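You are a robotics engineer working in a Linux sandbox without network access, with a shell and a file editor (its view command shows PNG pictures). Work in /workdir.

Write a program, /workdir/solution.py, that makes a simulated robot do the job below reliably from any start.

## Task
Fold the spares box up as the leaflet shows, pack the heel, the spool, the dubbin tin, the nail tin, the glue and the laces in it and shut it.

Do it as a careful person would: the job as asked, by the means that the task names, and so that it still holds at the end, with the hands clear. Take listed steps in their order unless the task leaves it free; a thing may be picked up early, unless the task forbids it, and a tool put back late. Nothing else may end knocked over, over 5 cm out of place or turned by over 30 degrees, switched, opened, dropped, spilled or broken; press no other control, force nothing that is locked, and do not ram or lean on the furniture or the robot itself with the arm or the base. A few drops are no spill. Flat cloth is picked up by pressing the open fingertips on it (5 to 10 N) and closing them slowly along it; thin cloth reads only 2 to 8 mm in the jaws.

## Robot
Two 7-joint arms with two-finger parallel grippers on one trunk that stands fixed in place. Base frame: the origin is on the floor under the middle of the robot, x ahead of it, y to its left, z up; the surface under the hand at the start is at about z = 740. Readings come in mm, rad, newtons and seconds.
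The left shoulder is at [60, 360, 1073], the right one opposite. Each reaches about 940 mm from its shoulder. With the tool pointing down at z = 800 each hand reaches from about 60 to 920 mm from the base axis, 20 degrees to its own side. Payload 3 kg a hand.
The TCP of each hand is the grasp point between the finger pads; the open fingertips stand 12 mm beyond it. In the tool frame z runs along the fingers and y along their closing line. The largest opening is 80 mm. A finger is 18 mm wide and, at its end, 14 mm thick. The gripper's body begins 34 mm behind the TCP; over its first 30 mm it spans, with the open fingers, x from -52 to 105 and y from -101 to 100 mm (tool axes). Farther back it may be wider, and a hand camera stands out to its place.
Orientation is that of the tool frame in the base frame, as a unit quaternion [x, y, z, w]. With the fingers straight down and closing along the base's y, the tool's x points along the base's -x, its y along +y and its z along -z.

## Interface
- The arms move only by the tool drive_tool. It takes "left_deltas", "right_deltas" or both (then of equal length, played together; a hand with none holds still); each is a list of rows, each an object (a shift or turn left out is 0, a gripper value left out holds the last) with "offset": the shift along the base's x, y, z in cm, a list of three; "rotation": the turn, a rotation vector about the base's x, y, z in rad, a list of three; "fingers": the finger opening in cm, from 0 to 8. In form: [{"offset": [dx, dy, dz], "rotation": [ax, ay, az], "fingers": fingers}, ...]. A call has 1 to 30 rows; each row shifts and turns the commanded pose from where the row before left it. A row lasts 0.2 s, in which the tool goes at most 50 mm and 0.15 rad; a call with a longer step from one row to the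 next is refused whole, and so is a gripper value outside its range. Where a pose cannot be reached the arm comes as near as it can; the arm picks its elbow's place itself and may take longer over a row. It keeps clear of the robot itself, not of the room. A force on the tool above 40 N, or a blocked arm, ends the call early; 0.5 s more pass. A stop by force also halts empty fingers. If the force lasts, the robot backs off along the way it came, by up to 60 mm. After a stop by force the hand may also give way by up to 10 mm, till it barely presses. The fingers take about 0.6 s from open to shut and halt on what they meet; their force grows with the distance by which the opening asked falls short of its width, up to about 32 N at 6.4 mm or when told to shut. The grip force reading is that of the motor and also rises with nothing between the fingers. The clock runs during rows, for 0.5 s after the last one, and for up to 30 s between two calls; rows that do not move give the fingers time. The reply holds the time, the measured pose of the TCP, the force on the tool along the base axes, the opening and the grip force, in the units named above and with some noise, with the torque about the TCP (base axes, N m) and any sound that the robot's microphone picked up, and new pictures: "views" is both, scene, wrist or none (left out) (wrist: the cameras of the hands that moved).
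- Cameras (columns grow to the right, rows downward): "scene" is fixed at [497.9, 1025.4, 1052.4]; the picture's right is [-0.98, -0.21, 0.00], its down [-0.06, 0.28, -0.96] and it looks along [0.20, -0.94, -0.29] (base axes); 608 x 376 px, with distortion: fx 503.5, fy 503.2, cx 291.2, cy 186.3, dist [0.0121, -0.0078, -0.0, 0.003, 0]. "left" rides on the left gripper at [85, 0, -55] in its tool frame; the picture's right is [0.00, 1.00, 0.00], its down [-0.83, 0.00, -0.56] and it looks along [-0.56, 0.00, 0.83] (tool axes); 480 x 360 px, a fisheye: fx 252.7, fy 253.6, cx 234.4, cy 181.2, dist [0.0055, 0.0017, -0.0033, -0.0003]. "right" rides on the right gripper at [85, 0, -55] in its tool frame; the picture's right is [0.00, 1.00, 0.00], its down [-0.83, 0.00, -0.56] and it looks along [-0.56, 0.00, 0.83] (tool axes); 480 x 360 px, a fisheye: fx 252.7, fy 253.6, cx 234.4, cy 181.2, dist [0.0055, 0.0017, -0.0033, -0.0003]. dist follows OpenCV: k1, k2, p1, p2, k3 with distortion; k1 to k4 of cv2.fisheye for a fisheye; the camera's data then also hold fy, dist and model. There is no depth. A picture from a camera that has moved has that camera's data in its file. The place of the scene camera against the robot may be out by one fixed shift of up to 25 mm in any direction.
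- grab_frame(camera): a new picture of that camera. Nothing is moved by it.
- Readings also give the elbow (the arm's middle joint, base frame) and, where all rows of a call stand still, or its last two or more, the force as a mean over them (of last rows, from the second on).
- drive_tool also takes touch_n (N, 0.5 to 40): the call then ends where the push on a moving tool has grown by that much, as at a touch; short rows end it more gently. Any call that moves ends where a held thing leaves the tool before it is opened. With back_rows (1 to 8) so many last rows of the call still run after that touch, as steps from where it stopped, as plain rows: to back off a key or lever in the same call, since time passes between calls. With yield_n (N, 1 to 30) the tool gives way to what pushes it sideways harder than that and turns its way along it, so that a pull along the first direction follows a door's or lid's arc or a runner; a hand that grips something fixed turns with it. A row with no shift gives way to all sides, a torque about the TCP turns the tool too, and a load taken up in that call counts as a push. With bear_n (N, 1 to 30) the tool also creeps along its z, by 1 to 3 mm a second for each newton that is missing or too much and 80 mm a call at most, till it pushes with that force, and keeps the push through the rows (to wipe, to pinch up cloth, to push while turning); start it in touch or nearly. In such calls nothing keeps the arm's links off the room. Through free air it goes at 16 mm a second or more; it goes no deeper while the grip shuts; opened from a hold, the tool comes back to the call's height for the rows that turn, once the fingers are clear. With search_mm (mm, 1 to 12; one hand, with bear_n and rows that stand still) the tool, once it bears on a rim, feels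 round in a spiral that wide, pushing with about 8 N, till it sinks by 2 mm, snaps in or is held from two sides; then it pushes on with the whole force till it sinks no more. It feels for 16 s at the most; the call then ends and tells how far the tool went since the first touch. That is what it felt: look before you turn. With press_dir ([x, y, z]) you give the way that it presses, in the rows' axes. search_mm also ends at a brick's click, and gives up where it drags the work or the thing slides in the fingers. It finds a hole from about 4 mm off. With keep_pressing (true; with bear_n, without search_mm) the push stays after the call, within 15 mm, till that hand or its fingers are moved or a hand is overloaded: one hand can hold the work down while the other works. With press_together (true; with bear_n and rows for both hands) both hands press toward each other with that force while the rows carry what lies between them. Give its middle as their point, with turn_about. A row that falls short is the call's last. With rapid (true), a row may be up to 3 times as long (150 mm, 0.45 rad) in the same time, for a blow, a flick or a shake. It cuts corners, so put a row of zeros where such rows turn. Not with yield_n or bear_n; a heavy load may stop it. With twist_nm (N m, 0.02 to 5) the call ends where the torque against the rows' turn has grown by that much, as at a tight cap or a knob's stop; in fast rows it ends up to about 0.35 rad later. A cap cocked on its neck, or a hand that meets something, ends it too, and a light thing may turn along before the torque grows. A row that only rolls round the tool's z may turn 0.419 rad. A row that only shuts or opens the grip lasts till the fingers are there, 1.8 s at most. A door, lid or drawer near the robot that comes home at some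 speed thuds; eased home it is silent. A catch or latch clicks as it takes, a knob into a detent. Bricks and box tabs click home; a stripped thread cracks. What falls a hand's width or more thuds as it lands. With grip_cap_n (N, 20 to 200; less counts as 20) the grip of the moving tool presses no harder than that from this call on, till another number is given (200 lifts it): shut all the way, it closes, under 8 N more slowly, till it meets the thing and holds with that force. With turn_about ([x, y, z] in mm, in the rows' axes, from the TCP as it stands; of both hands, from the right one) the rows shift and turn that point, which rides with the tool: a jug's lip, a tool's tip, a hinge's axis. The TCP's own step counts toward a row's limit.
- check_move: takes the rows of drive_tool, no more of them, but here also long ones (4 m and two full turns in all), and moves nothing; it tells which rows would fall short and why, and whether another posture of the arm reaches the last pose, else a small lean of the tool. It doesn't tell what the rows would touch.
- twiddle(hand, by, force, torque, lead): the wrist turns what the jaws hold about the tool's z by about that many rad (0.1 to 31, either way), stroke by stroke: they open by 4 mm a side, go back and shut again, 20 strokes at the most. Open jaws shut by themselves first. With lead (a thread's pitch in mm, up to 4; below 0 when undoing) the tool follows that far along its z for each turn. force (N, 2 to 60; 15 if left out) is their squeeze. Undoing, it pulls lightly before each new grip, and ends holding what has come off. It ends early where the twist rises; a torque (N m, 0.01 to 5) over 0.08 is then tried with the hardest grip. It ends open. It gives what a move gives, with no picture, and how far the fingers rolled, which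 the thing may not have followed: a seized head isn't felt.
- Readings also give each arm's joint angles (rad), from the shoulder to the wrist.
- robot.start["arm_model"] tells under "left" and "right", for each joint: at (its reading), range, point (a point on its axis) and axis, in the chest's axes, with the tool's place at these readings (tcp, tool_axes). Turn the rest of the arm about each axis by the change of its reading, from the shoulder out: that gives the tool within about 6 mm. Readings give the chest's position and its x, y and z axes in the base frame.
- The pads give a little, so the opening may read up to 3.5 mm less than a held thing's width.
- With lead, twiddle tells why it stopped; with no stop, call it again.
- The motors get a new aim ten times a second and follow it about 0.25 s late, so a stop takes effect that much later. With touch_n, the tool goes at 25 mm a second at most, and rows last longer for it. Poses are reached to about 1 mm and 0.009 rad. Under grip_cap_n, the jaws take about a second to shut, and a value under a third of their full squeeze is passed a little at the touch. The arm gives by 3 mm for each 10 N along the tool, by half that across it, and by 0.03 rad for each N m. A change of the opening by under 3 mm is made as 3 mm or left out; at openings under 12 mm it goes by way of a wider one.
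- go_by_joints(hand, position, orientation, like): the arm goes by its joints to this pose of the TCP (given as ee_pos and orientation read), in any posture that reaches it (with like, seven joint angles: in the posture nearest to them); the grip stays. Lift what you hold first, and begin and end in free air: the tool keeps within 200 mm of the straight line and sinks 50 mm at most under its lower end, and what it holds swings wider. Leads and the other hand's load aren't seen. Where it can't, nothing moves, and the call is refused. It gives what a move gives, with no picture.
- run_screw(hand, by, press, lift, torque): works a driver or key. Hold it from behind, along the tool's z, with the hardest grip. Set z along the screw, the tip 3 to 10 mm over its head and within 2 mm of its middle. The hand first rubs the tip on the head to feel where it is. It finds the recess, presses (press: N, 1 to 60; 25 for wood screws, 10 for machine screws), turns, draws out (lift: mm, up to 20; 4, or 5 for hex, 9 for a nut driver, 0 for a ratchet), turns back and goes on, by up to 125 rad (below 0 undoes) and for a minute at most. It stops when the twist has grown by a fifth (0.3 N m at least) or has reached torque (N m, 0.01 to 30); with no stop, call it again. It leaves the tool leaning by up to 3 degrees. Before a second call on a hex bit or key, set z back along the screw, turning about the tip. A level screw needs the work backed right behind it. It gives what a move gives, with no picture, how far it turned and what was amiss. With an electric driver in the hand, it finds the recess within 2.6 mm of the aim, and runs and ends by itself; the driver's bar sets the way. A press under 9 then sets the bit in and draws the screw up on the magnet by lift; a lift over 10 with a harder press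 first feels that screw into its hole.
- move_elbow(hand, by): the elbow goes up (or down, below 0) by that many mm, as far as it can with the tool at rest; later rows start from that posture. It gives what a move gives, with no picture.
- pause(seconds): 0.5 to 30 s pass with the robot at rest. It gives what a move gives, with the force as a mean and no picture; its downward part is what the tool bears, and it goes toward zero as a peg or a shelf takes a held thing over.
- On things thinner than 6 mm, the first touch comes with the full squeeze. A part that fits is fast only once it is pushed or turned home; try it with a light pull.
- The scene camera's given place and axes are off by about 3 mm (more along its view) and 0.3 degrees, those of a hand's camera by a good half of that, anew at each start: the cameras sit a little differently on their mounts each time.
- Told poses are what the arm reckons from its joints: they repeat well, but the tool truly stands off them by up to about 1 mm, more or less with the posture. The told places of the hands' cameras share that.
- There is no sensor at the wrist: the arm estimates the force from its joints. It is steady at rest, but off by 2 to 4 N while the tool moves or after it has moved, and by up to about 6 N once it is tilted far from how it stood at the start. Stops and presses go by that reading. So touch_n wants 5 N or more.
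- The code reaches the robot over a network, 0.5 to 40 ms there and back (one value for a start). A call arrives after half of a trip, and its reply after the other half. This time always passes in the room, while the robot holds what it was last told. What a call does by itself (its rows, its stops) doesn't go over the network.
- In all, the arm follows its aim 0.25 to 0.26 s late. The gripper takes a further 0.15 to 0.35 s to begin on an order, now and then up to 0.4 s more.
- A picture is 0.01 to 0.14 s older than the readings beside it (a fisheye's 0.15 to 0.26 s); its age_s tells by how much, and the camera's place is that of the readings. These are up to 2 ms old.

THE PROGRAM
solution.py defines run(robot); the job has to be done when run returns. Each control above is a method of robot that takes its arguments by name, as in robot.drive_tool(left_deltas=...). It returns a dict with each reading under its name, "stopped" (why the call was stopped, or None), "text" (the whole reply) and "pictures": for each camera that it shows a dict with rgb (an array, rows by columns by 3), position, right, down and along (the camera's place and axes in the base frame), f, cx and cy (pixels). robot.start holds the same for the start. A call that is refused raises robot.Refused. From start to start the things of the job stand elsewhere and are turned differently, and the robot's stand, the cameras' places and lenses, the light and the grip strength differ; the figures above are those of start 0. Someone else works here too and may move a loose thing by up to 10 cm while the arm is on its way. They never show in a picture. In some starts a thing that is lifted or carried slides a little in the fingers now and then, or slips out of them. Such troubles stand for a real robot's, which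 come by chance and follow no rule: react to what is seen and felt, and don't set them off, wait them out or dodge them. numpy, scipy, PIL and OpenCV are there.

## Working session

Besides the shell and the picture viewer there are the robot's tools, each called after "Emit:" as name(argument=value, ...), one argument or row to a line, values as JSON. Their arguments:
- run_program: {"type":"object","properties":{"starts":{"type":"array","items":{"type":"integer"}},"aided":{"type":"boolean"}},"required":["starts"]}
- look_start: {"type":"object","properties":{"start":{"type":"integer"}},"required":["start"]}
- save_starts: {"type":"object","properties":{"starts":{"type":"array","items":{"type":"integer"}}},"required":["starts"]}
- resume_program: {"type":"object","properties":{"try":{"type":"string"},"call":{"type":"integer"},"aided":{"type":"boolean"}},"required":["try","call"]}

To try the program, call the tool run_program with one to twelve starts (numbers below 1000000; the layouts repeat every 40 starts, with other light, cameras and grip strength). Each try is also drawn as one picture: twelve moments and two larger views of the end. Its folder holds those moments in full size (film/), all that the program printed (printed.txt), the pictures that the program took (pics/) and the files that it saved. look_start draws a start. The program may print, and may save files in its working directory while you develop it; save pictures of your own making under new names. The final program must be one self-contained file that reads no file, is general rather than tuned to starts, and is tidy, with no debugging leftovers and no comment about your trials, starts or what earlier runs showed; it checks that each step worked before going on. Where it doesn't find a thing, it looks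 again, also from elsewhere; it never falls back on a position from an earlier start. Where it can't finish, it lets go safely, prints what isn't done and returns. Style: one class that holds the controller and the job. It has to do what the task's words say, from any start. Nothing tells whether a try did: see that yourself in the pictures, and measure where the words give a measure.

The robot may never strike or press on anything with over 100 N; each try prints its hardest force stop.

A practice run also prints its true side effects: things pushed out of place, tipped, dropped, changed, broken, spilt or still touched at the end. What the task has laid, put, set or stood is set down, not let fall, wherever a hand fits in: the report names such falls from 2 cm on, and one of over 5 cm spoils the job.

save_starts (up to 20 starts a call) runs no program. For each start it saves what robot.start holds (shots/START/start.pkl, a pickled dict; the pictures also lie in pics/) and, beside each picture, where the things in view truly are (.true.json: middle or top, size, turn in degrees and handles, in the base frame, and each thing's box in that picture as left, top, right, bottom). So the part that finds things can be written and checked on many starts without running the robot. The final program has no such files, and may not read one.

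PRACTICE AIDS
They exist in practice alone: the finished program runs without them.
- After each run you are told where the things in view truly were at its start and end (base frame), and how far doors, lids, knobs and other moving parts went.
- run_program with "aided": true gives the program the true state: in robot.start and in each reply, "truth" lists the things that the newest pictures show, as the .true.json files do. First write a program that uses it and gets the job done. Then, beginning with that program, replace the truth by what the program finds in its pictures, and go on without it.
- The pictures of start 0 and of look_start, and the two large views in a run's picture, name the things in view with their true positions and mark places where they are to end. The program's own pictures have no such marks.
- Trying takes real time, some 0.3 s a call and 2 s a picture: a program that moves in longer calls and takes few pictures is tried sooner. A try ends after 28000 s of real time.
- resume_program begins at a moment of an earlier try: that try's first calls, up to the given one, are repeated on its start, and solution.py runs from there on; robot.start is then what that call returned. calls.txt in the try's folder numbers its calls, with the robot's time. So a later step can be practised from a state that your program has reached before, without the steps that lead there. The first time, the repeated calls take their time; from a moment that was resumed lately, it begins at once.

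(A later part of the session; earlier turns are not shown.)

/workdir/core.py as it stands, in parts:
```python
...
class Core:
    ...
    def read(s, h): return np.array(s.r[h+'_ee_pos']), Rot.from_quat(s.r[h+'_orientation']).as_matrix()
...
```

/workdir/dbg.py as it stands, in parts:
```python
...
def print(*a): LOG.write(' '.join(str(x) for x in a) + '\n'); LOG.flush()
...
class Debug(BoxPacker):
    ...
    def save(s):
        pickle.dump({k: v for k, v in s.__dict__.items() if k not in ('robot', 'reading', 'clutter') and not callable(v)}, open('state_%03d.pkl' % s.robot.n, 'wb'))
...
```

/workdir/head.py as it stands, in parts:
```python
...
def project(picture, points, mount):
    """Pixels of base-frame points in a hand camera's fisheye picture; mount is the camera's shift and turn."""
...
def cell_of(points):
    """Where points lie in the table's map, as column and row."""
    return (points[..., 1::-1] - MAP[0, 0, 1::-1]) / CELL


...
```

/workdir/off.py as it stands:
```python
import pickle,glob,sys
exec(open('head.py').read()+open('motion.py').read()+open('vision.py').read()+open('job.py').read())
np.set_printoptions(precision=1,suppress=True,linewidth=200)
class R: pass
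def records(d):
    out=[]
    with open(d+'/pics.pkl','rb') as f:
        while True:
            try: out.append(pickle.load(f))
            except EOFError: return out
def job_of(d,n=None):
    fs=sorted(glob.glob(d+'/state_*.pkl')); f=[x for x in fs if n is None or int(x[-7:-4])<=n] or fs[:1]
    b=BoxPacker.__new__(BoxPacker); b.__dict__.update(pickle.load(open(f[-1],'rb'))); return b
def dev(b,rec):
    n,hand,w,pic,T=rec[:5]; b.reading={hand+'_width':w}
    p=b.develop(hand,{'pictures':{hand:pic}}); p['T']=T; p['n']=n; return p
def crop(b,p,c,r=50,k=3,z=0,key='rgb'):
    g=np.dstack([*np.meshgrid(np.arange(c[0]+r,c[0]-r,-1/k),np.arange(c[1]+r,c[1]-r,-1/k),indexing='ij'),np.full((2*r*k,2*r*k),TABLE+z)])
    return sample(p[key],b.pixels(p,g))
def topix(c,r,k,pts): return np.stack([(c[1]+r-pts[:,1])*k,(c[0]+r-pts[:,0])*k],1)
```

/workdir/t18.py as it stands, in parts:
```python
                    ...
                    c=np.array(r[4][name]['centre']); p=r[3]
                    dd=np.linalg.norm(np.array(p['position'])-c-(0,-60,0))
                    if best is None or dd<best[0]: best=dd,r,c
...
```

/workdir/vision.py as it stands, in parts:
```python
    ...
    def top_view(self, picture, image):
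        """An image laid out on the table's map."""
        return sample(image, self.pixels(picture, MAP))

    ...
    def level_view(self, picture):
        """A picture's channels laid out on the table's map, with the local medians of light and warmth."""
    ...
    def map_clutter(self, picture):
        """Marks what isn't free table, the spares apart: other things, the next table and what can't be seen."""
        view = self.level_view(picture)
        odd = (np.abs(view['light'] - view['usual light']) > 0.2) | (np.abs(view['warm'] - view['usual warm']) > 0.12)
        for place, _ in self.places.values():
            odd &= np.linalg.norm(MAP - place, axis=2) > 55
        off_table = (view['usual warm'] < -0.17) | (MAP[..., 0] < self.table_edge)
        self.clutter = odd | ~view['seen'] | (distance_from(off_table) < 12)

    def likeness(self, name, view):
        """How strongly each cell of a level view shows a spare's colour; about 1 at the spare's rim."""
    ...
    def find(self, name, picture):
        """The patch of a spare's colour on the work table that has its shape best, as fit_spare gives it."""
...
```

View /workdir/v.png

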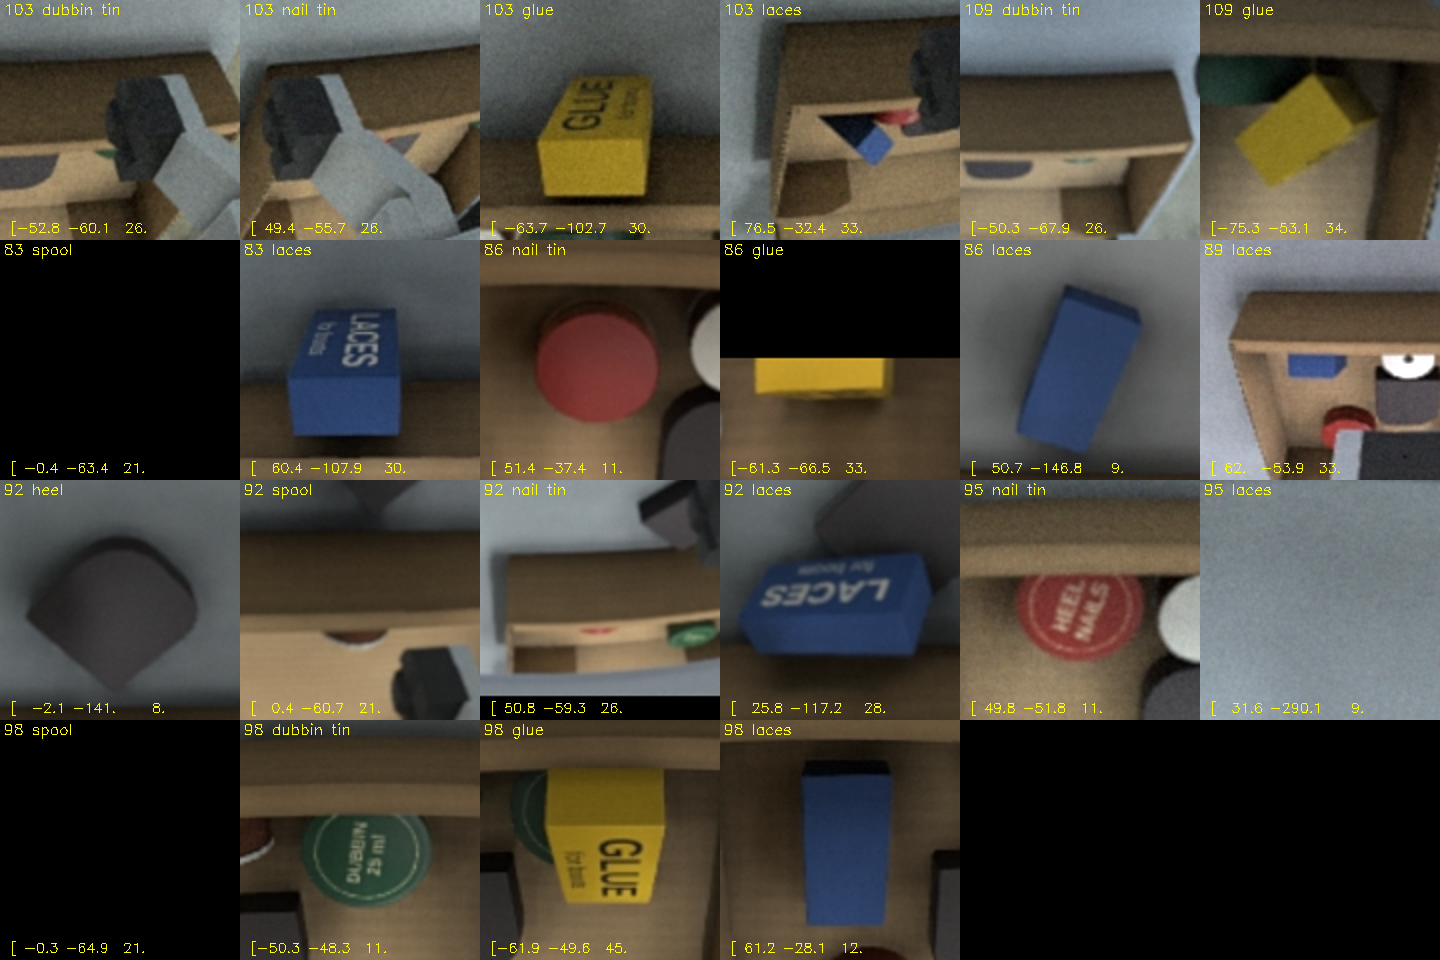

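```bash
cd /workdir
cat > t19.py <<'E'
exec(open('off.py').read())
from PIL import Image
tiles=[]
for d,name,a,z in (('runs/075_start83','spool',373,429),('runs/075_start92','spool',426,482),('runs/075_start92','heel',352,415)):
    b=job_of(d,a); cand=[]
    for r in records(d):
        if a<r[0]<z and r[1]=='right':
            c=np.array(r[4][name]['centre']); p=r[3]; px=project(p,c,np.zeros(6))
            if 40<px[0]<440 and 25<px[1]<250: cand.append((abs(p['position'][1]-c[1]+30)+0.2*np.linalg.norm(np.array(p['position'])-c),r,c))
    for _,r,c in sorted(cand,key=lambda x:x[0])[:2]:
        p=dev(b,r); v=b.level_view(p); i,j=cell_of(c)[::-1].astype(int); s=np.s_[i-30:i+30,j-30:j+30]
        rgb=np.dstack([b.top_view(p,p['rgb'][...,k]) for k in range(3)])[s]*1.4
        ch=[rgb]+[np.dstack([x[s]]*3) for x in (v['warm']*150+64,v['tint']*400+128,(v['light']-v['usual light'])*100+128,b.likeness(name,v)*128)]
        tiles.append(np.hstack([cv2.resize(np.clip(x,0,255).astype(np.uint8),(180,180),interpolation=cv2.INTER_NEAREST) for x in ch]))
        print(name,r[0],np.array(p['position'])-c,b.find(name,p)[0]); 
        for k in ('warm','tint'): print(k,v[k][i,j-8:j+16:2].round(2).tolist())
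        print((v['light']-v['usual light'])[i,j-8:j+16:2].round(2).tolist(), v['usual warm'][i,j])
Image.fromarray(np.vstack(tiles)).save('v.png')
E
python3 t19.py | sed 's/\(\.[0-9][0-9]\)[0-9]*/\1/g'
```

```text
spool 403 [-61.4 -72.7 313.8] 0.32
warm [0.55, 0.51, 0.52, 0.34, 0.33, 0.75, 0.75, 0.81, 0.72, 0.25, 0.38, 0.46]
tint [0.05, 0.03, 0.05, 0.01, -0.05, -0.10, -0.09, -0.07, -0.07, -0.00, 0.01, 0.02]
[-0.46, -0.06, -0.03, -0.02, -0.29, -0.79, -0.51, -0.55, -0.6, 0.17, -0.01, -0.06] 0.47
spool 386 [-62.1 -73.3 313.9] 0.32
warm [0.56, 0.52, 0.51, 0.37, 0.33, 0.75, 0.80, 0.75, 0.70, 0.23, 0.37, 0.46]
tint [0.05, 0.03, 0.05, 0.01, -0.03, -0.07, -0.10, -0.11, -0.10, -0.01, 0.02, 0.03]
[-0.44, -0.08, -0.01, -0.12, -0.22, -0.69, -0.66, -0.59, -0.55, 0.28, -0.01, -0.07] 0.47
spool 476 [-35.2 -75.5 314.6] 0.22
warm [0.52, 0.54, 0.50, 0.28, 0.21, 0.66, 0.80, 0.81, 0.70, 0.28, 0.31, 0.46]
tint [0.03, 0.03, 0.03, 0.00, -0.02, -0.07, -0.07, -0.07, -0.07, -0.02, 0.00, 0.02]
[-0.0, 0.12, -0.02, -0.26, 0.24, -0.43, -0.56, -0.55, -0.53, 0.08, 0.12, -0.02] 0.48
spool 439 [-33.3 -75.7 314.1] 0.21
warm [0.52, 0.55, 0.50, 0.28, 0.23, 0.62, 0.77, 0.79, 0.69, 0.28, 0.33, 0.46]
tint [0.03, 0.03, 0.03, 0.00, -0.02, -0.07, -0.09, -0.09, -0.09, -0.02, 0.00, 0.03]
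[0.03, 0.15, 0.0, -0.24, 0.22, -0.43, -0.6, -0.54, -0.47, 0.15, 0.17, 0.02] 0.48
heel 409 [129.1 -17.5 326.9] 0.04
warm [0.09, 0.09, 0.09, 0.09, 0.10, 0.09, 0.09, 0.09, 0.09, 0.07, 0.07, 0.07]
tint [-0.02, -0.03, -0.02, -0.02, -0.03, -0.03, -0.03, -0.03, -0.02, -0.03, -0.03, -0.03]
[-0.53, -0.52, -0.51, -0.48, -0.46, -0.45, -0.4, -0.38, -0.38, -0.38, -0.39, -0.4] 0.00
heel 371 [128.7 -17.4 326.7] 0.05
warm [0.09, 0.09, 0.07, 0.09, 0.09, 0.09, 0.10, 0.09, 0.10, 0.10, 0.09, 0.09]
tint [-0.03, -0.03, -0.03, -0.02, -0.03, -0.03, -0.02, -0.03, -0.02, -0.02, -0.02, -0.02]
[-0.52, -0.5, -0.5, -0.49, -0.47, -0.43, -0.4, -0.38, -0.37, -0.38, -0.4, -0.4] 0.01
```

View /workdir/v.png

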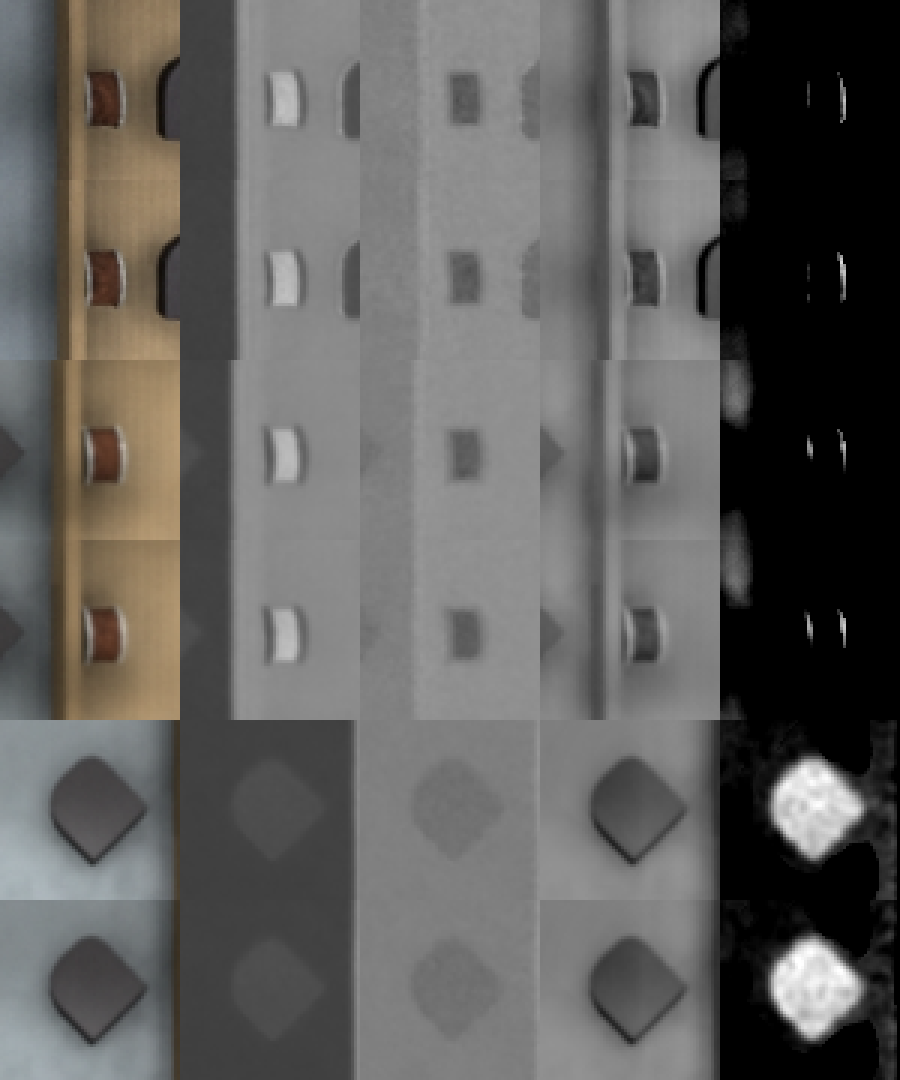

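```bash
cd /workdir && awk '/^DROP 352/,/^GAVE UP 415/' runs/075_start92/log.txt | cut -c1-110 | head -30; cat > t20.py <<'E'
exec(open('off.py').read())
from PIL import Image
tiles=[]
d,name,a,z='runs/075_start92','heel',352,415
b=job_of(d,a)
for r in records(d):
    if a<r[0]<z and r[1]=='right' and r[3]['position'][2]<960 and len(tiles)<2:
        c=np.array(r[4][name]['centre']); px=project(r[3],c,np.zeros(6))
        if not(100<px[0]<380 and 25<px[1]<250): continue
        p=dev(b,r); v=b.level_view(p); i,j=cell_of(c)[::-1].astype(int); s=np.s_[i-30:i+30,j-30:j+30]
        rgb=np.dstack([b.top_view(p,p['rgb'][...,k]) for k in range(3)])[s]*1.4
        ch=[rgb]+[np.dstack([x[s]]*3) for x in ((0.08*v['warm']-v['tint'])*2500+64,(v['light']-v['usual light'])*200+128,b.likeness(name,v)*128)]
        tiles.append(np.hstack([cv2.resize(np.clip(x,0,255).astype(np.uint8),(240,240),interpolation=cv2.INTER_NEAREST) for x in ch]))
        print(r[0],np.array(p['position'])-c,b.find(name,p)[0],(v['light']-v['usual light'])[i,j-12:j+14:3])
Image.fromarray(np.vstack(tiles)).save('v.png')
E
python3 t20.py
```

```text
DROP 352 heel at 0 -98 -> [  -2.1 -141.     8. ] 44.0 [53.0, 50.0, 16.0] 
  withdraw 352 RuntimeError('dropped')
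355 714s box 633 1 -0.0 err -0.8 0.2 -0.0 n192 m0.38 FW=90(90) WT=88(84) IW=91(95) BW=42(39) L=1(6) Fl=61(59) 
  357 spot heel 1.00 NONE [631.0, -141.0, 748.0]
  359 spot heel 0.17 [ 628.6 -141.5] err [-2.4 -0.5] 1
  361 spot heel 0.21 NONE [631.0, -141.0, 748.0]
  363 spot heel 0.16 [ 629.2 -141.7] err [-1.8 -0.7] 1
  365 spot heel 0.22 NONE [631.0, -141.0, 748.0]
  367 spot heel 0.05 [ 630.2 -140.3] err [-0.8  0.7] -3
  369 spot heel 0.21 NONE [631.0, -141.0, 748.0]
  371 spot heel 0.06 [ 630.8 -142.2] err [-0.2 -1.2] 1
  373 spot heel 0.24 NONE [631.0, -141.0, 748.0]
  withdraw 373 RuntimeError("the heel can't be found")
376 740s box 634 1 -0.1 err -0.5 -0.3 -0.1 n182 m0.36 FW=90(90) WT=88(84) IW=91(95) BW=42 L=1(6) Fl=61(59) NW=
  378 spot heel 0.19 [ 628.4 -142.3] err [-2.6 -1.3] 1
  380 spot heel 0.21 NONE [631.0, -141.0, 748.0]
  382 spot heel 0.15 [ 627.9 -141.9] err [-3.1 -0.9] 7
  384 spot heel 0.21 NONE [631.0, -141.0, 748.0]
  386 spot heel 0.06 [ 631.3 -141. ] err [ 0.3 -0. ] 1
  388 spot heel 0.23 NONE [631.0, -141.0, 748.0]
  390 spot heel 0.06 [ 630.5 -141.7] err [-0.5 -0.7] -2
  392 spot heel 0.22 NONE [631.0, -141.0, 748.0]
  394 spot heel 0.31 NONE [631.0, -141.0, 748.0]
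  withdraw 394 RuntimeError("the heel can't be found")
397 766s box 634 2 0.0 err -0.5 0.7 0.0 n195 m0.34 FW=90(90) WT=88(84) IW=91(95) BW=42(39) L=1(6) Fl=61(59) NW
  399 spot heel 0.21 NONE [631.0, -141.0, 748.0]
  401 spot heel 0.19 [ 629.4 -142.8] err [-1.6 -1.8] -78
  403 spot heel 0.21 NONE [631.0, -141.0, 748.0]
  405 spot heel 0.05 [ 629.4 -141.8] err [-1.6 -0.8] -1
  407 spot heel 0.22 NONE [631.0, -141.0, 748.0]
361 [ -0.9 -84.4 177. ] 0.21013189448441247 [-1.2 -0.6 -0.5 -0.4 -0.4 -0.3 -0.2 -0.   0. ]
365 [ -0.7 -85.  176.7] 0.2181709503885236 [-1.2 -0.6 -0.5 -0.4 -0.4 -0.3 -0.2 -0.   0. ]
```

View /workdir/v.png

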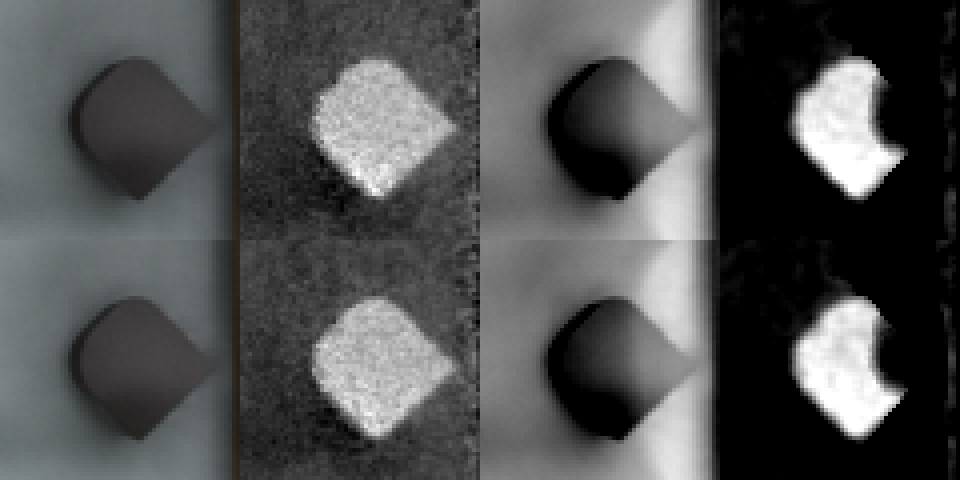

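```bash
cd /workdir && ls && wc -l head.py motion.py vision.py job.py dbg.py x3.py && cat build.sh && cat head.py motion.py
```

```text
__pycache__
arm.py
build.sh
core.py
dbg.py
e1.py
e10.py
e11.py
e12.py
e13.py
e2.py
e8.py
e9.py
ed.py
head.py
job.py
jt.py
kin.py
last.sh
lay.py
lg.sh
lib.py
mk.sh
mock.py
motion.py
off.py
old
old60
old61
old63
old69
pics
probe.py
runs
sheet.py
shots
sm.sh
sm2.sh
sol063.py
solution.py
start0
sv.py
t1.py
t10.py
t11.py
t12.py
t13.py
t14.py
t15.py
t16.py
t17.py
t18.py
t19.py
t2.py
t20.py
t3.py
t4.py
t5.py
t6.py
t7.py
t8.py
t9.py
tables.pkl
topview.py
v
v.png
v1.py
vision.py
x1.py
x2.py
x3.py
  298 head.py
  188 motion.py
  290 vision.py
  546 job.py
   82 dbg.py
   23 x3.py
 1427 total
#!/bin/sh
# build.sh [extra.py ...] : solution.py = parts (+ practice files)
cat head.py motion.py vision.py job.py "$@" > solution.py && python3 -m py_compile solution.py && wc -l solution.py
"""Folds the spares box up from its flat blank, packs the six spares and shuts the lid.

Lengths are in mm, angles in degrees. Most poses are given in the box's frame: its origin lies on the
table under the middle of the bottom, u runs away from the robot, v toward the lid and z up.
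"""
from contextlib import suppress

import cv2
import numpy as np
from scipy.spatial.transform import Rotation

LEFT, RIGHT = 'left', 'right'
SIDE = {LEFT: 1, RIGHT: -1}
U, V, Z = np.eye(3)
TABLE = 740.0
CARD = 3.0
TIP = 12 * Z
FINGER = 8.5
SHOULDER = {hand: np.array([60.0, 360.0 * side, 1073.0]) for hand, side in SIDE.items()}
UNDER_SHOULDER = SHOULDER[RIGHT] * (1, 1, 0) + TABLE * Z
REACH = 785.0
WRIST, WRIST_OFFSET, WRIST_RANGE = 210.0, 88.0, (207.0, 714.0)
HAND_HULL = np.array([(x, y, -34) for x in (-20, 20) for y in range(-100, 101, 10)]
                     + [(x, y, -115) for x in (-20, 20) for y in (-101, -50, 50, 101)]
                     + [(x, y, z) for x, z in ((95, -48), (110, -77), (-52, -45), (-36, -45)) for y in (-15, 0, 15)]
                     + [(50, 0, -140), (-50, 0, -140), (0, 90, -140), (0, -50, -140)])


def vec(*parts):
    return np.array(parts, float)


def sin(angle):
    return np.sin(np.radians(angle))


def cos(angle):
    return np.cos(np.radians(angle))


def turn(axis, angle):
    return Rotation.from_rotvec(axis / np.linalg.norm(axis) * np.radians(angle)).as_matrix()


def both_halves(half):
    return half + [(-u, v) for u, v in reversed(half)]


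def blank_panels():
    """The blank as it lies flat: for each panel its parent, a point of its crease, the way it points, its outline."""
    tabs = [(105.5, -197.3), (78, -197.3), (75, -200.3), (45, -200.3), (42, -197.3)]
    panels = {
        'bottom': (None, (0, 0), None, both_halves([(111.5, 86.5), (111.5, -86.5)])),
        'front wall': ('bottom', (0, -86.5), -V, both_halves([(111, -86.5), (111, -139.5)])),
        'wall top': ('front wall', (0, -139.5), -V, both_halves([(109, -139.5), (109, -146.5)])),
        'inner wall': ('wall top', (0, -146.5), -V, both_halves([(108, -146.5)] + tabs)),
        'back wall': ('bottom', (0, 86.5), V, both_halves([(111, 86.5), (111, 139.5)])),
        'lid': ('back wall', (0, 139.5), V, both_halves([(107, 139.5), (107, 303)])),
        'flap': ('lid', (0, 303), V, both_halves([(101.5, 303), (90.5, 347.6)])),
    }
    wing = [(107, 145), (121, 151), (133, 163), (144, 178), (151.5, 197), (151.5, 279.5), (107, 296)]
    ear = [(114.5, 83.3), (162.2, 83.3), (162.2, 123), (152.5, 143), (114.5, 143)]
    side = [(111.5, -84), (164.2, -84), (164.2, 84), (111.5, 84)]
    for name, su in (('near', -1), ('far', 1)):
        panels[f'{name} wing'] = ('lid', (su * 107, 0), su * U, [(su * u, v) for u, v in wing])
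        panels[f'{name} side'] = ('bottom', (su * 111.5, 0), su * U, [(su * u, v) for u, v in side])
        for end, sv in (('front', -1), ('back', 1)):
            panels[f'{name} {end} ear'] = (f'{name} side', (0, sv * 83.3), sv * V, [(su * u, sv * v) for u, v in ear])
    return panels


def rim(outline, spacing=9.0):
    """Points along an outline, its corners among them, and the outward normal at each (zero at a corner)."""
    corners = np.array(outline, float)
    following = np.roll(corners, -1, axis=0)
    winding = np.sign(np.sum(corners[:, 0] * following[:, 1] - corners[:, 1] * following[:, 0]))
    points, normals = [], []
    for a, b in zip(corners, following):
        length = np.linalg.norm(b - a)
        count = int(np.ceil(length / spacing))
        for i in range(count):
            points.append([*(a + (b - a) * i / count), 0])
            normals.append(np.cross([*(b - a), 0], Z) * winding / length * (i > 0))
    return np.array(points), np.array(normals)


PANELS = blank_panels()
RIMS = {name: rim(panel[3]) for name, panel in PANELS.items()}
RIM_ENDS = np.cumsum([len(points) for points, _ in RIMS.values()])[:-1]


def folded(shape):
    """The rims of the folded blank in the base frame: the under face, the upper face and the outward normals."""
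    placing, under, upper, normals = {}, [], [], []
    for name, (parent, crease, out, _) in PANELS.items():
        if parent is None:
            axes, origin = turn(Z, shape['yaw']), vec(shape['x'], shape['y'], TABLE)
        else:
            axes, origin = placing[parent]
            hinge, bend = vec(*crease, CARD / 2), turn(vec(out[1], -out[0], 0), shape[name])
            axes, origin = axes @ bend, origin + axes @ (hinge - bend @ hinge)
        placing[name] = axes, origin
        under.append(origin + RIMS[name][0] @ axes.T)
        upper.append(under[-1] + CARD * axes[:, 2])
        normals.append(RIMS[name][1] @ axes.T)
    return np.vstack(under), np.vstack(upper), np.vstack(normals)


def project(picture, points, mount):
    """Pixels of base-frame points in a hand camera's fisheye picture; mount is the camera's shift and turn."""
    axes = np.array([picture['right'], picture['down'], picture['along']])
    seen = ((points - picture['position']) @ axes.T - mount[:3]) @ Rotation.from_rotvec(np.radians(mount[3:])).as_matrix()
    radius = np.hypot(seen[..., 0], seen[..., 1]) + 1e-9
    angle = np.arctan2(radius, seen[..., 2])
    scale = angle * np.polyval([*picture['dist'][::-1], 1], np.minimum(angle ** 2, 2)) / radius
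    return seen[..., :2] * scale[..., None] * (picture['f'], picture['fy']) + (picture['cx'], picture['cy'])


def fill(size, polygons):
    mask = np.zeros(size, np.uint8)
    for polygon in polygons:
        cv2.fillPoly(mask, [np.round(polygon * 8).astype(np.int32)], 1, shift=3)
    return mask > 0


def distance_from(mask):
    """For each cell of the table's map, how far the nearest cell of a mask is."""
    return np.minimum(cv2.distanceTransform((~mask).astype(np.uint8), cv2.DIST_L2, 5), 500) * CELL


def gaps_to(outlines):
    """For each cell of the table's map, how far outside all outlines it is; below zero inside one."""
    mask = fill(MAP.shape[:2], map(cell_of, outlines))
    return distance_from(mask) - distance_from(~mask)


def cell_of(points):
    """Where points lie in the table's map, as column and row."""
    return (points[..., 1::-1] - MAP[0, 0, 1::-1]) / CELL


def sample(image, pixels):
    pixels = pixels.astype(np.float32)
    return cv2.remap(image.astype(np.float32), pixels[..., 0], pixels[..., 1], cv2.INTER_LINEAR)


def descend(cost, start, steps, halvings):
    """Pattern search over the entries of start that steps names; gives the least cost and where it is."""
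    best, least = dict(start), cost(start)
    for level in range(halvings + 1):
        improved = True
        while improved:
            improved = False
            for key, step in steps.items():
                for sign in (1, -1):
                    while True:
                        trial = {**best, key: best[key] + sign * step / 2 ** level}
                        value = cost(trial)
                        if value >= least:
                            break
                        best, least, improved = trial, value, True
    return least, best


CREASES = [name for name in PANELS if name != 'bottom']
TRAY = {'front wall': 90, 'wall top': 88, 'inner wall': 91, 'near side': 89, 'far side': 89,
        'near front ear': 90, 'far front ear': 90, 'near back ear': 93, 'far back ear': 93}
SPRUNG = {'front wall': 47, 'wall top': 45, 'inner wall': 54, 'near side': 58, 'far side': 58}
CELL = 2.0
MAP = np.dstack([*np.meshgrid(np.arange(240, 1100, CELL), np.arange(-600, 760, CELL), indexing='ij'), np.full((430, 680), TABLE)])


def round_outline(diameter):
    return [(diameter / 2 * cos(angle), diameter / 2 * sin(angle)) for angle in range(0, 360, 20)]


# For each spare, in the order of packing: its outline, the heights between which its colour shows, and its place in the box.
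CARTON = [(30, 15), (-30, 15), (-30, -15), (30, -15)]
HEEL = [(26.5, 25), (-7, 25), (-17, 21.5), (-24, 14), (-26.5, 5), (-26.5, -5), (-24, -14), (-17, -21.5), (-7, -25), (26.5, -25)]
SPARES = {
    'heel': (HEEL, (0, 16), (0, 3)),
    'spool': (round_outline(36), (22, 22), (0, -48)),
    'dubbin tin': (round_outline(47), (0, 17), (-51, 48)),
    'nail tin': (round_outline(47), (0, 17), (51, 48)),
    'glue': (CARTON, (0, 18), (-61, -33)),
    'laces': (CARTON, (0, 18), (61, -33)),
}


def footprint(name, place, yaw):
    return place + rim(SPARES[name][0])[0] @ turn(Z, yaw).T


def is_round(name):
    return len(SPARES[name][0]) > len(HEEL)


def grip_height(name):
    return SPARES[name][1][1] / 2 + 11.5


def fingertips(width):
    """The outlines, in the tool's frame, of the fingertips that stand open around a spare."""
    return [TIP + rim([(x, sign * (width / 2 + y)) for x, y in ((-9, 8), (9, 8), (9, 21), (-9, 21))])[0] for sign in (1, -1)]


def hand_room(obstacles, places, axes, width):
    """For each place, the least gap between the obstacles and the right hand that stands open there around a spare."""
    knuckles = [(x, sign * (width / 2 + 34), -24) for x in (-10, 10) for sign in (1, -1)]
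    points = np.vstack([*fingertips(width), knuckles, HAND_HULL]) @ axes.T
    heights = points[:, 2] + places[0, 2] - TABLE
    gaps = [sample(gaps, cell_of(places[:, None] + (points - slope * heights[:, None] * U)[heights < top]).clip(0)).min(axis=1)
            for gaps, top, slope in obstacles]
    return np.minimum(np.min(gaps, axis=0), 5 * heights.min())


def hand_range(places, axes):
    """For each place, by how much the right arm's wrist is inside the range that it covers with ease."""
    distance = np.linalg.norm((places - WRIST * axes[:, 2] - UNDER_SHOULDER)[:, :2], axis=1)
    return np.minimum(distance - 320, REACH + 5 - distance)


def posture(yaw, lean=0, toward=U):
    """Fingers down. At yaw 0 the jaws close along v and the camera faces the robot; the hand's top leans toward."""
    return turn(np.cross(Z, toward), lean) @ turn(Z, yaw) @ np.diag([-1.0, 1.0, -1.0])


def within_reach(hand, place, axes):
    """The tool's axes at a base-frame place, leant as little as it takes for the arm to get there."""
    for lean in sorted(range(-20, 21), key=abs):
        leant = turn(np.cross(Z, place - SHOULDER[hand]), lean) @ axes
        x, y, z = (place - SHOULDER[hand]) @ leant
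        if WRIST_RANGE[0] < np.hypot(z - WRIST, np.hypot(x, y) - WRIST_OFFSET) < WRIST_RANGE[1]:
            return leant
    return axes


def at(point, axes, part=TIP):
    """The tool's pose that puts a part of the hand at a point."""
    return point - axes @ part, axes


def arc(crease, out, angle, radius, under=0.0):
    """A point of a panel that pointed along out and is folded up by angle, so far under its middle plane."""
    return crease + (out * cos(angle) + Z * sin(angle)) * radius + (out * sin(angle) - Z * cos(angle)) * under


def pad(point, out, opening):
    """The pose with the outer pad's lower edge at a point, tilted just enough for that edge to bite."""
    return at(point, posture(0, 4.2, out), TIP + posture(0).T @ out * opening / 2)


def flank(point, out, yaw, lean):
    """The pose with the inner flank of the shut fingertips at a point, the hand leaning out."""
    return at(point, posture(yaw, lean, out), TIP - posture(yaw).T @ out * FINGER)


def wedge(crease, out, length, yaw, angle, lean, reach):
    """The pose in which the fingers' flank carries a panel at an angle, their tips reaching so far past its edge."""
    if angle + lean >= 90:
        return flank(arc(crease, out, angle, length - reach, CARD / 2), out, yaw, lean)
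    return flank(arc(crease, out, angle, length, CARD / 2) - (out * sin(lean) + Z * cos(lean)) * reach, out, yaw, lean)


def shifted(pose, shift):
    return pose[0] + shift, pose[1]


EAR, WALL, LID, TUCK = 59.7, 53.0, 163.5, 44.5
BACK_CREASE = vec(0, 86.5, 1.5)
LID_CREASE = BACK_CREASE + WALL * Z


def under_lid(back, lid, lean, reach):
    """The left hand's pose that carries the lid's end while the back wall and the lid are folded by these angles."""
    return wedge(arc(BACK_CREASE, V, back, WALL), V, LID, -90, back + lid, lean, reach)


def on_lid(gape, radius, yaw, lean, opening=0):
    """The left hand's pose and opening with a fingertip on the lid, which gapes by that angle."""
    axes = posture(yaw, lean, V)
    across = (-opening / 2 - 11, -opening / 2) if yaw == 0 else (-11, 11)
    corners = [axes @ vec(x, y, TIP[2]) for x in (-FINGER, FINGER) for y in across]
    lowest = min(corners, key=lambda corner: corner @ (V * sin(gape) + Z * cos(gape)))
    return (arc(LID_CREASE, V, 180 - gape, radius, CARD / 2) - lowest) * (0, 1, 1), axes, opening


def astride(gape, play=1.0):
    """As on_lid, with the other finger behind the back wall, so that the box can't be pushed away."""
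    poses = [on_lid(gape, 60, 0, np.interp(gape, (0, 28), (28, 42)), opening) for opening in np.arange(30, 80.1, 0.5)]
    return min(poses, key=lambda pose: abs((pose[0] + pose[1] @ (TIP + V * pose[2] / 2))[1] - 88 - play))


def on_flap(gape, angle, radius=30):
    """The right hand's pose with its fingertips on the flap's outside."""
    return flank(arc(arc(LID_CREASE, V, 180 - gape, LID), V, 180 - gape + angle, radius, CARD / 2), -V, 90, 25)


class BoxPacker:
    def __init__(self, robot):
        self.robot = robot
        self.reading = robot.start
        self.origin, self.axes = TABLE * Z, np.eye(3)
        self.aim = {hand: self.measured(hand) for hand in SIDE}
        self.pressing = set()
        self.pinches = {}
        self.clicks = 0
        self.grey = {}
        self.mount = {hand: np.zeros(6) for hand in SIDE}
        self.shape = None
        self.settled = set()
        self.places = {}
        self.holding = None
        self.table_edge = self.leaflet = self.clutter = None

    # Moving

    def measured(self, hand):
        return np.array(self.reading[f'{hand}_ee_pos']), Rotation.from_quat(self.reading[f'{hand}_orientation']).as_matrix()

    def to_base(self, pose):
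        return self.origin + self.axes @ pose[0], self.axes @ pose[1]

    def to_box(self, pose):
        return self.axes.T @ (pose[0] - self.origin), self.axes.T @ pose[1]

    def pose(self, hand):
        return self.to_box(self.aim[hand])

    def force(self, hand):
        return self.axes.T @ self.reading[f'{hand}_ft_force']

    def opening(self, hand):
        return self.reading[f'{hand}_width']

    def missed(self, hand):
        """By how much the hand is off its aim, beyond what the arm gives under its load."""
        (place, axes), (aimed, aimed_axes) = self.measured(hand), self.aim[hand]
        off = np.linalg.norm(place - aimed) + 80 * Rotation.from_matrix(axes @ aimed_axes.T).magnitude()
        return off - 0.7 * np.linalg.norm(self.force(hand))

    def cut_up(self, stations, pace, swing):
        """Cuts the way through stations into rows. Either gives each hand a base-frame place, axes and an opening or None."""
        rows, last = [], dict(self.aim)
        for station in stations:
            legs = {hand: (place - last[hand][0], Rotation.from_matrix(within_reach(hand, place, axes) @ last[hand][1].T).as_rotvec(), jaws)
                    for hand, (place, axes, jaws) in station.items()}
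            count = max(1, *(int(np.ceil(max(np.linalg.norm(shift) / pace, np.linalg.norm(spin) / swing)))
                             for shift, spin, _ in legs.values()))
            rows += [{hand: (last[hand][0] + shift * share, Rotation.from_rotvec(spin * share).as_matrix() @ last[hand][1], jaws)
                      for hand, (shift, spin, jaws) in legs.items()} for share in np.arange(1, count + 1) / count]
            last = rows[-1]
        return rows

    def drive(self, ways, pace=45.0, swing=0.14, jaws=None, rest=0, **options):
        """Takes each hand through its poses, at pace mm and swing rad a row. Tells whether a touch ended the move."""
        stations = [{hand: (*self.to_base(pose), (*pose, jaws)[2]) for hand, pose in zip(ways, poses)} for poses in zip(*ways.values())]
        rows = self.cut_up(stations, pace, swing)
        still = all(np.allclose(rows[-1][hand][0], self.aim[hand][0]) for hand in ways)
        rows += rows[-1:] * rest
        while rows:
            deltas = {f'{hand}_deltas': [] for hand in ways}
            for row in rows[:30]:
                for hand, (place, axes, opening) in row.items():
                    delta = {'offset': list((place - self.aim[hand][0]) / 10),
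                             'rotation': list(Rotation.from_matrix(axes @ self.aim[hand][1].T).as_rotvec())}
                    if opening is not None:
                        delta['fingers'] = opening / 10
                    deltas[f'{hand}_deltas'].append(delta)
                    self.aim[hand] = place, axes
            self.reading = self.robot.drive_tool(**deltas, **options)
            self.clicks += (self.reading.get('heard') or '').count('click')
            stop = self.reading['stopped']
            missed = {hand: self.missed(hand) for hand in set(ways) - self.pressing if not still}
            self.aim.update({hand: self.measured(hand) for hand in ways if stop or 'bear_n' in options or missed.get(hand, 0) > 4})
            if not stop:
                if max(missed.values(), default=0) > 14:
                    raise RuntimeError(f'the {max(missed, key=missed.get)} hand fell short of its pose')
                rows = rows[30:]
            elif 'touch_n' in options and 'the force on the tool' in stop:
                return True
            elif 'left the tool' in stop and self.holding:
                name, self.holding = self.holding[0], None
                raise RuntimeError(f'the {name} slipped out')
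            elif 'left the tool' in stop and not set(self.pinches) & set(ways):
                rows = self.cut_up(rows[int(stop.split('row ')[1].split()[0]):], pace, swing)
            else:
                raise RuntimeError(stop)
        return False

    def move(self, hand, *poses, **options):
        return self.drive({hand: poses}, **options)

    def shift(self, hand, shift, **options):
        return self.move(hand, shifted(self.pose(hand), shift), **options)

    def stay(self, hand, rows, **options):
        self.shift(hand, 0, rest=rows, **options)

    def travel(self, goals, height=130.0, **options):
        """Takes hands up, across and down to their goals. A lone hand crosses in its own lane, clear of the other."""
        for hand in self.pressing & set(goals):
            self.release(hand)
        ways = {}
        for hand, (place, axes) in goals.items():
            start, start_axes = self.pose(hand)
            top, side = max(height, place[2]), SIDE[hand]
            yaws = [(np.degrees(np.arctan2(-each[1, 0], -each[0, 0])) + 180 + 45 * side) % 360 - 180 - 45 * side
                    for each in (start_axes, axes)]
            if abs(yaws[1] - yaws[0]) > 120:
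                halfway = posture(np.mean(yaws))
            else:
                halfway = Rotation.from_matrix([start_axes, axes]).mean().as_matrix()
            begin, end = vec(*start[:2], max(top, start[2])), vec(*place[:2], top)
            corners = [begin.copy(), end.copy()]
            if len(goals) == 1 and np.linalg.norm((place - start)[:2]) > 70 and abs(place[0] - start[0]) > 40:
                lane = side * self.pose(LEFT if hand == RIGHT else RIGHT)[0][1] + 260
                for corner in corners:
                    corner[1] = side * max(lane, side * corner[1])
            way = [(begin, start_axes, None), (corners[0], start_axes), (sum(corners) / 2, halfway), (corners[1], axes), (end, axes), (place, axes)]
            ways[hand] = way
        moving = [i for i in range(6) if i in (2, 3, 5) or any(
            np.linalg.norm(way[i][0] - (way[i - 1] if i else self.pose(hand))[0]) > 1 for hand, way in ways.items())]
        self.drive({hand: [way[i] for i in moving] for hand, way in ways.items()}, **options)

    def press(self, hand, newtons):
        """Bears straight down and keeps the push up while the other hand works."""
        self.stay(hand, 3, bear_n=newtons, keep_pressing=True, press_dir=[0, 0, -1])
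        self.pressing.add(hand)

    def release(self, hand, way=30 * Z):
        self.shift(hand, way, rest=1)
        self.aim[hand] = self.measured(hand)
        self.pressing.discard(hand)

    def pinch(self, hand, pose):
        """Grips an upright panel from above, and notes where so that it can be put back."""
        self.travel({hand: pose}, jaws=34)
        self.stay(hand, 3, jaws=0, grip_cap_n=200)
        self.pinches[hand] = pose
        if self.opening(hand) < 1.5:
            raise RuntimeError('the card is not between the fingers')

    def let_go(self, hand):
        self.stay(hand, 3, jaws=34)
        del self.pinches[hand]
        self.shift(hand, 85 * Z)

    def untwist(self, hand):
        """Brings an elbow that has crept round back over its arm, the hand staying where it is."""
        angles = self.reading[f'{hand}_joint angles']
        if abs(angles[2]) > 0.45:
            like = [angles[0] + angles[2], 0, 0, angles[3], 0, angles[5], angles[6]]
            with suppress(self.robot.Refused):
                self.reading = self.robot.go_by_joints(hand=hand, position=self.reading[f'{hand}_ee_pos'],
                                                       orientation=self.reading[f'{hand}_orientation'], like=like)
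                self.aim[hand] = self.measured(hand)

    def back_off(self, hand):
        """Eases the fingers, draws them back along themselves and lifts the hand to its own side."""
        with suppress(RuntimeError):
            if hand in self.pressing:
                self.release(hand)
            self.stay(hand, 3, jaws=min(self.opening(hand) + 10, 80))
            self.shift(hand, -self.pose(hand)[1][:, 2] * 60, pace=12)
        with suppress(RuntimeError):
            self.shift(hand, V * SIDE[hand] * 40 + Z * max(150 - self.pose(hand)[0][2], 0))

    def withdraw(self):
        """Puts back what is held, and draws both hands out from under any panel and up."""
        if self.holding and self.opening(RIGHT) > 12:
            with suppress(RuntimeError):
                self.travel({RIGHT: shifted(self.holding[1], 30 * Z)}, height=95, pace=30)
                self.move(RIGHT, shifted(self.holding[1], -2 * Z), pace=4, touch_n=6)
        self.holding = None
        for hand in sorted(SIDE, key=lambda each: each in self.pressing or each in self.pinches):
            if hand in self.pinches:
                if self.opening(hand) > 1.5:
                    with suppress(RuntimeError):
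                        self.move(hand, self.pinches[hand], pace=6, swing=0.03)
                with suppress(RuntimeError):
                    self.let_go(hand)
            if self.pose(hand)[0][2] < 125:
                self.back_off(hand)
        self.pressing.clear()
```

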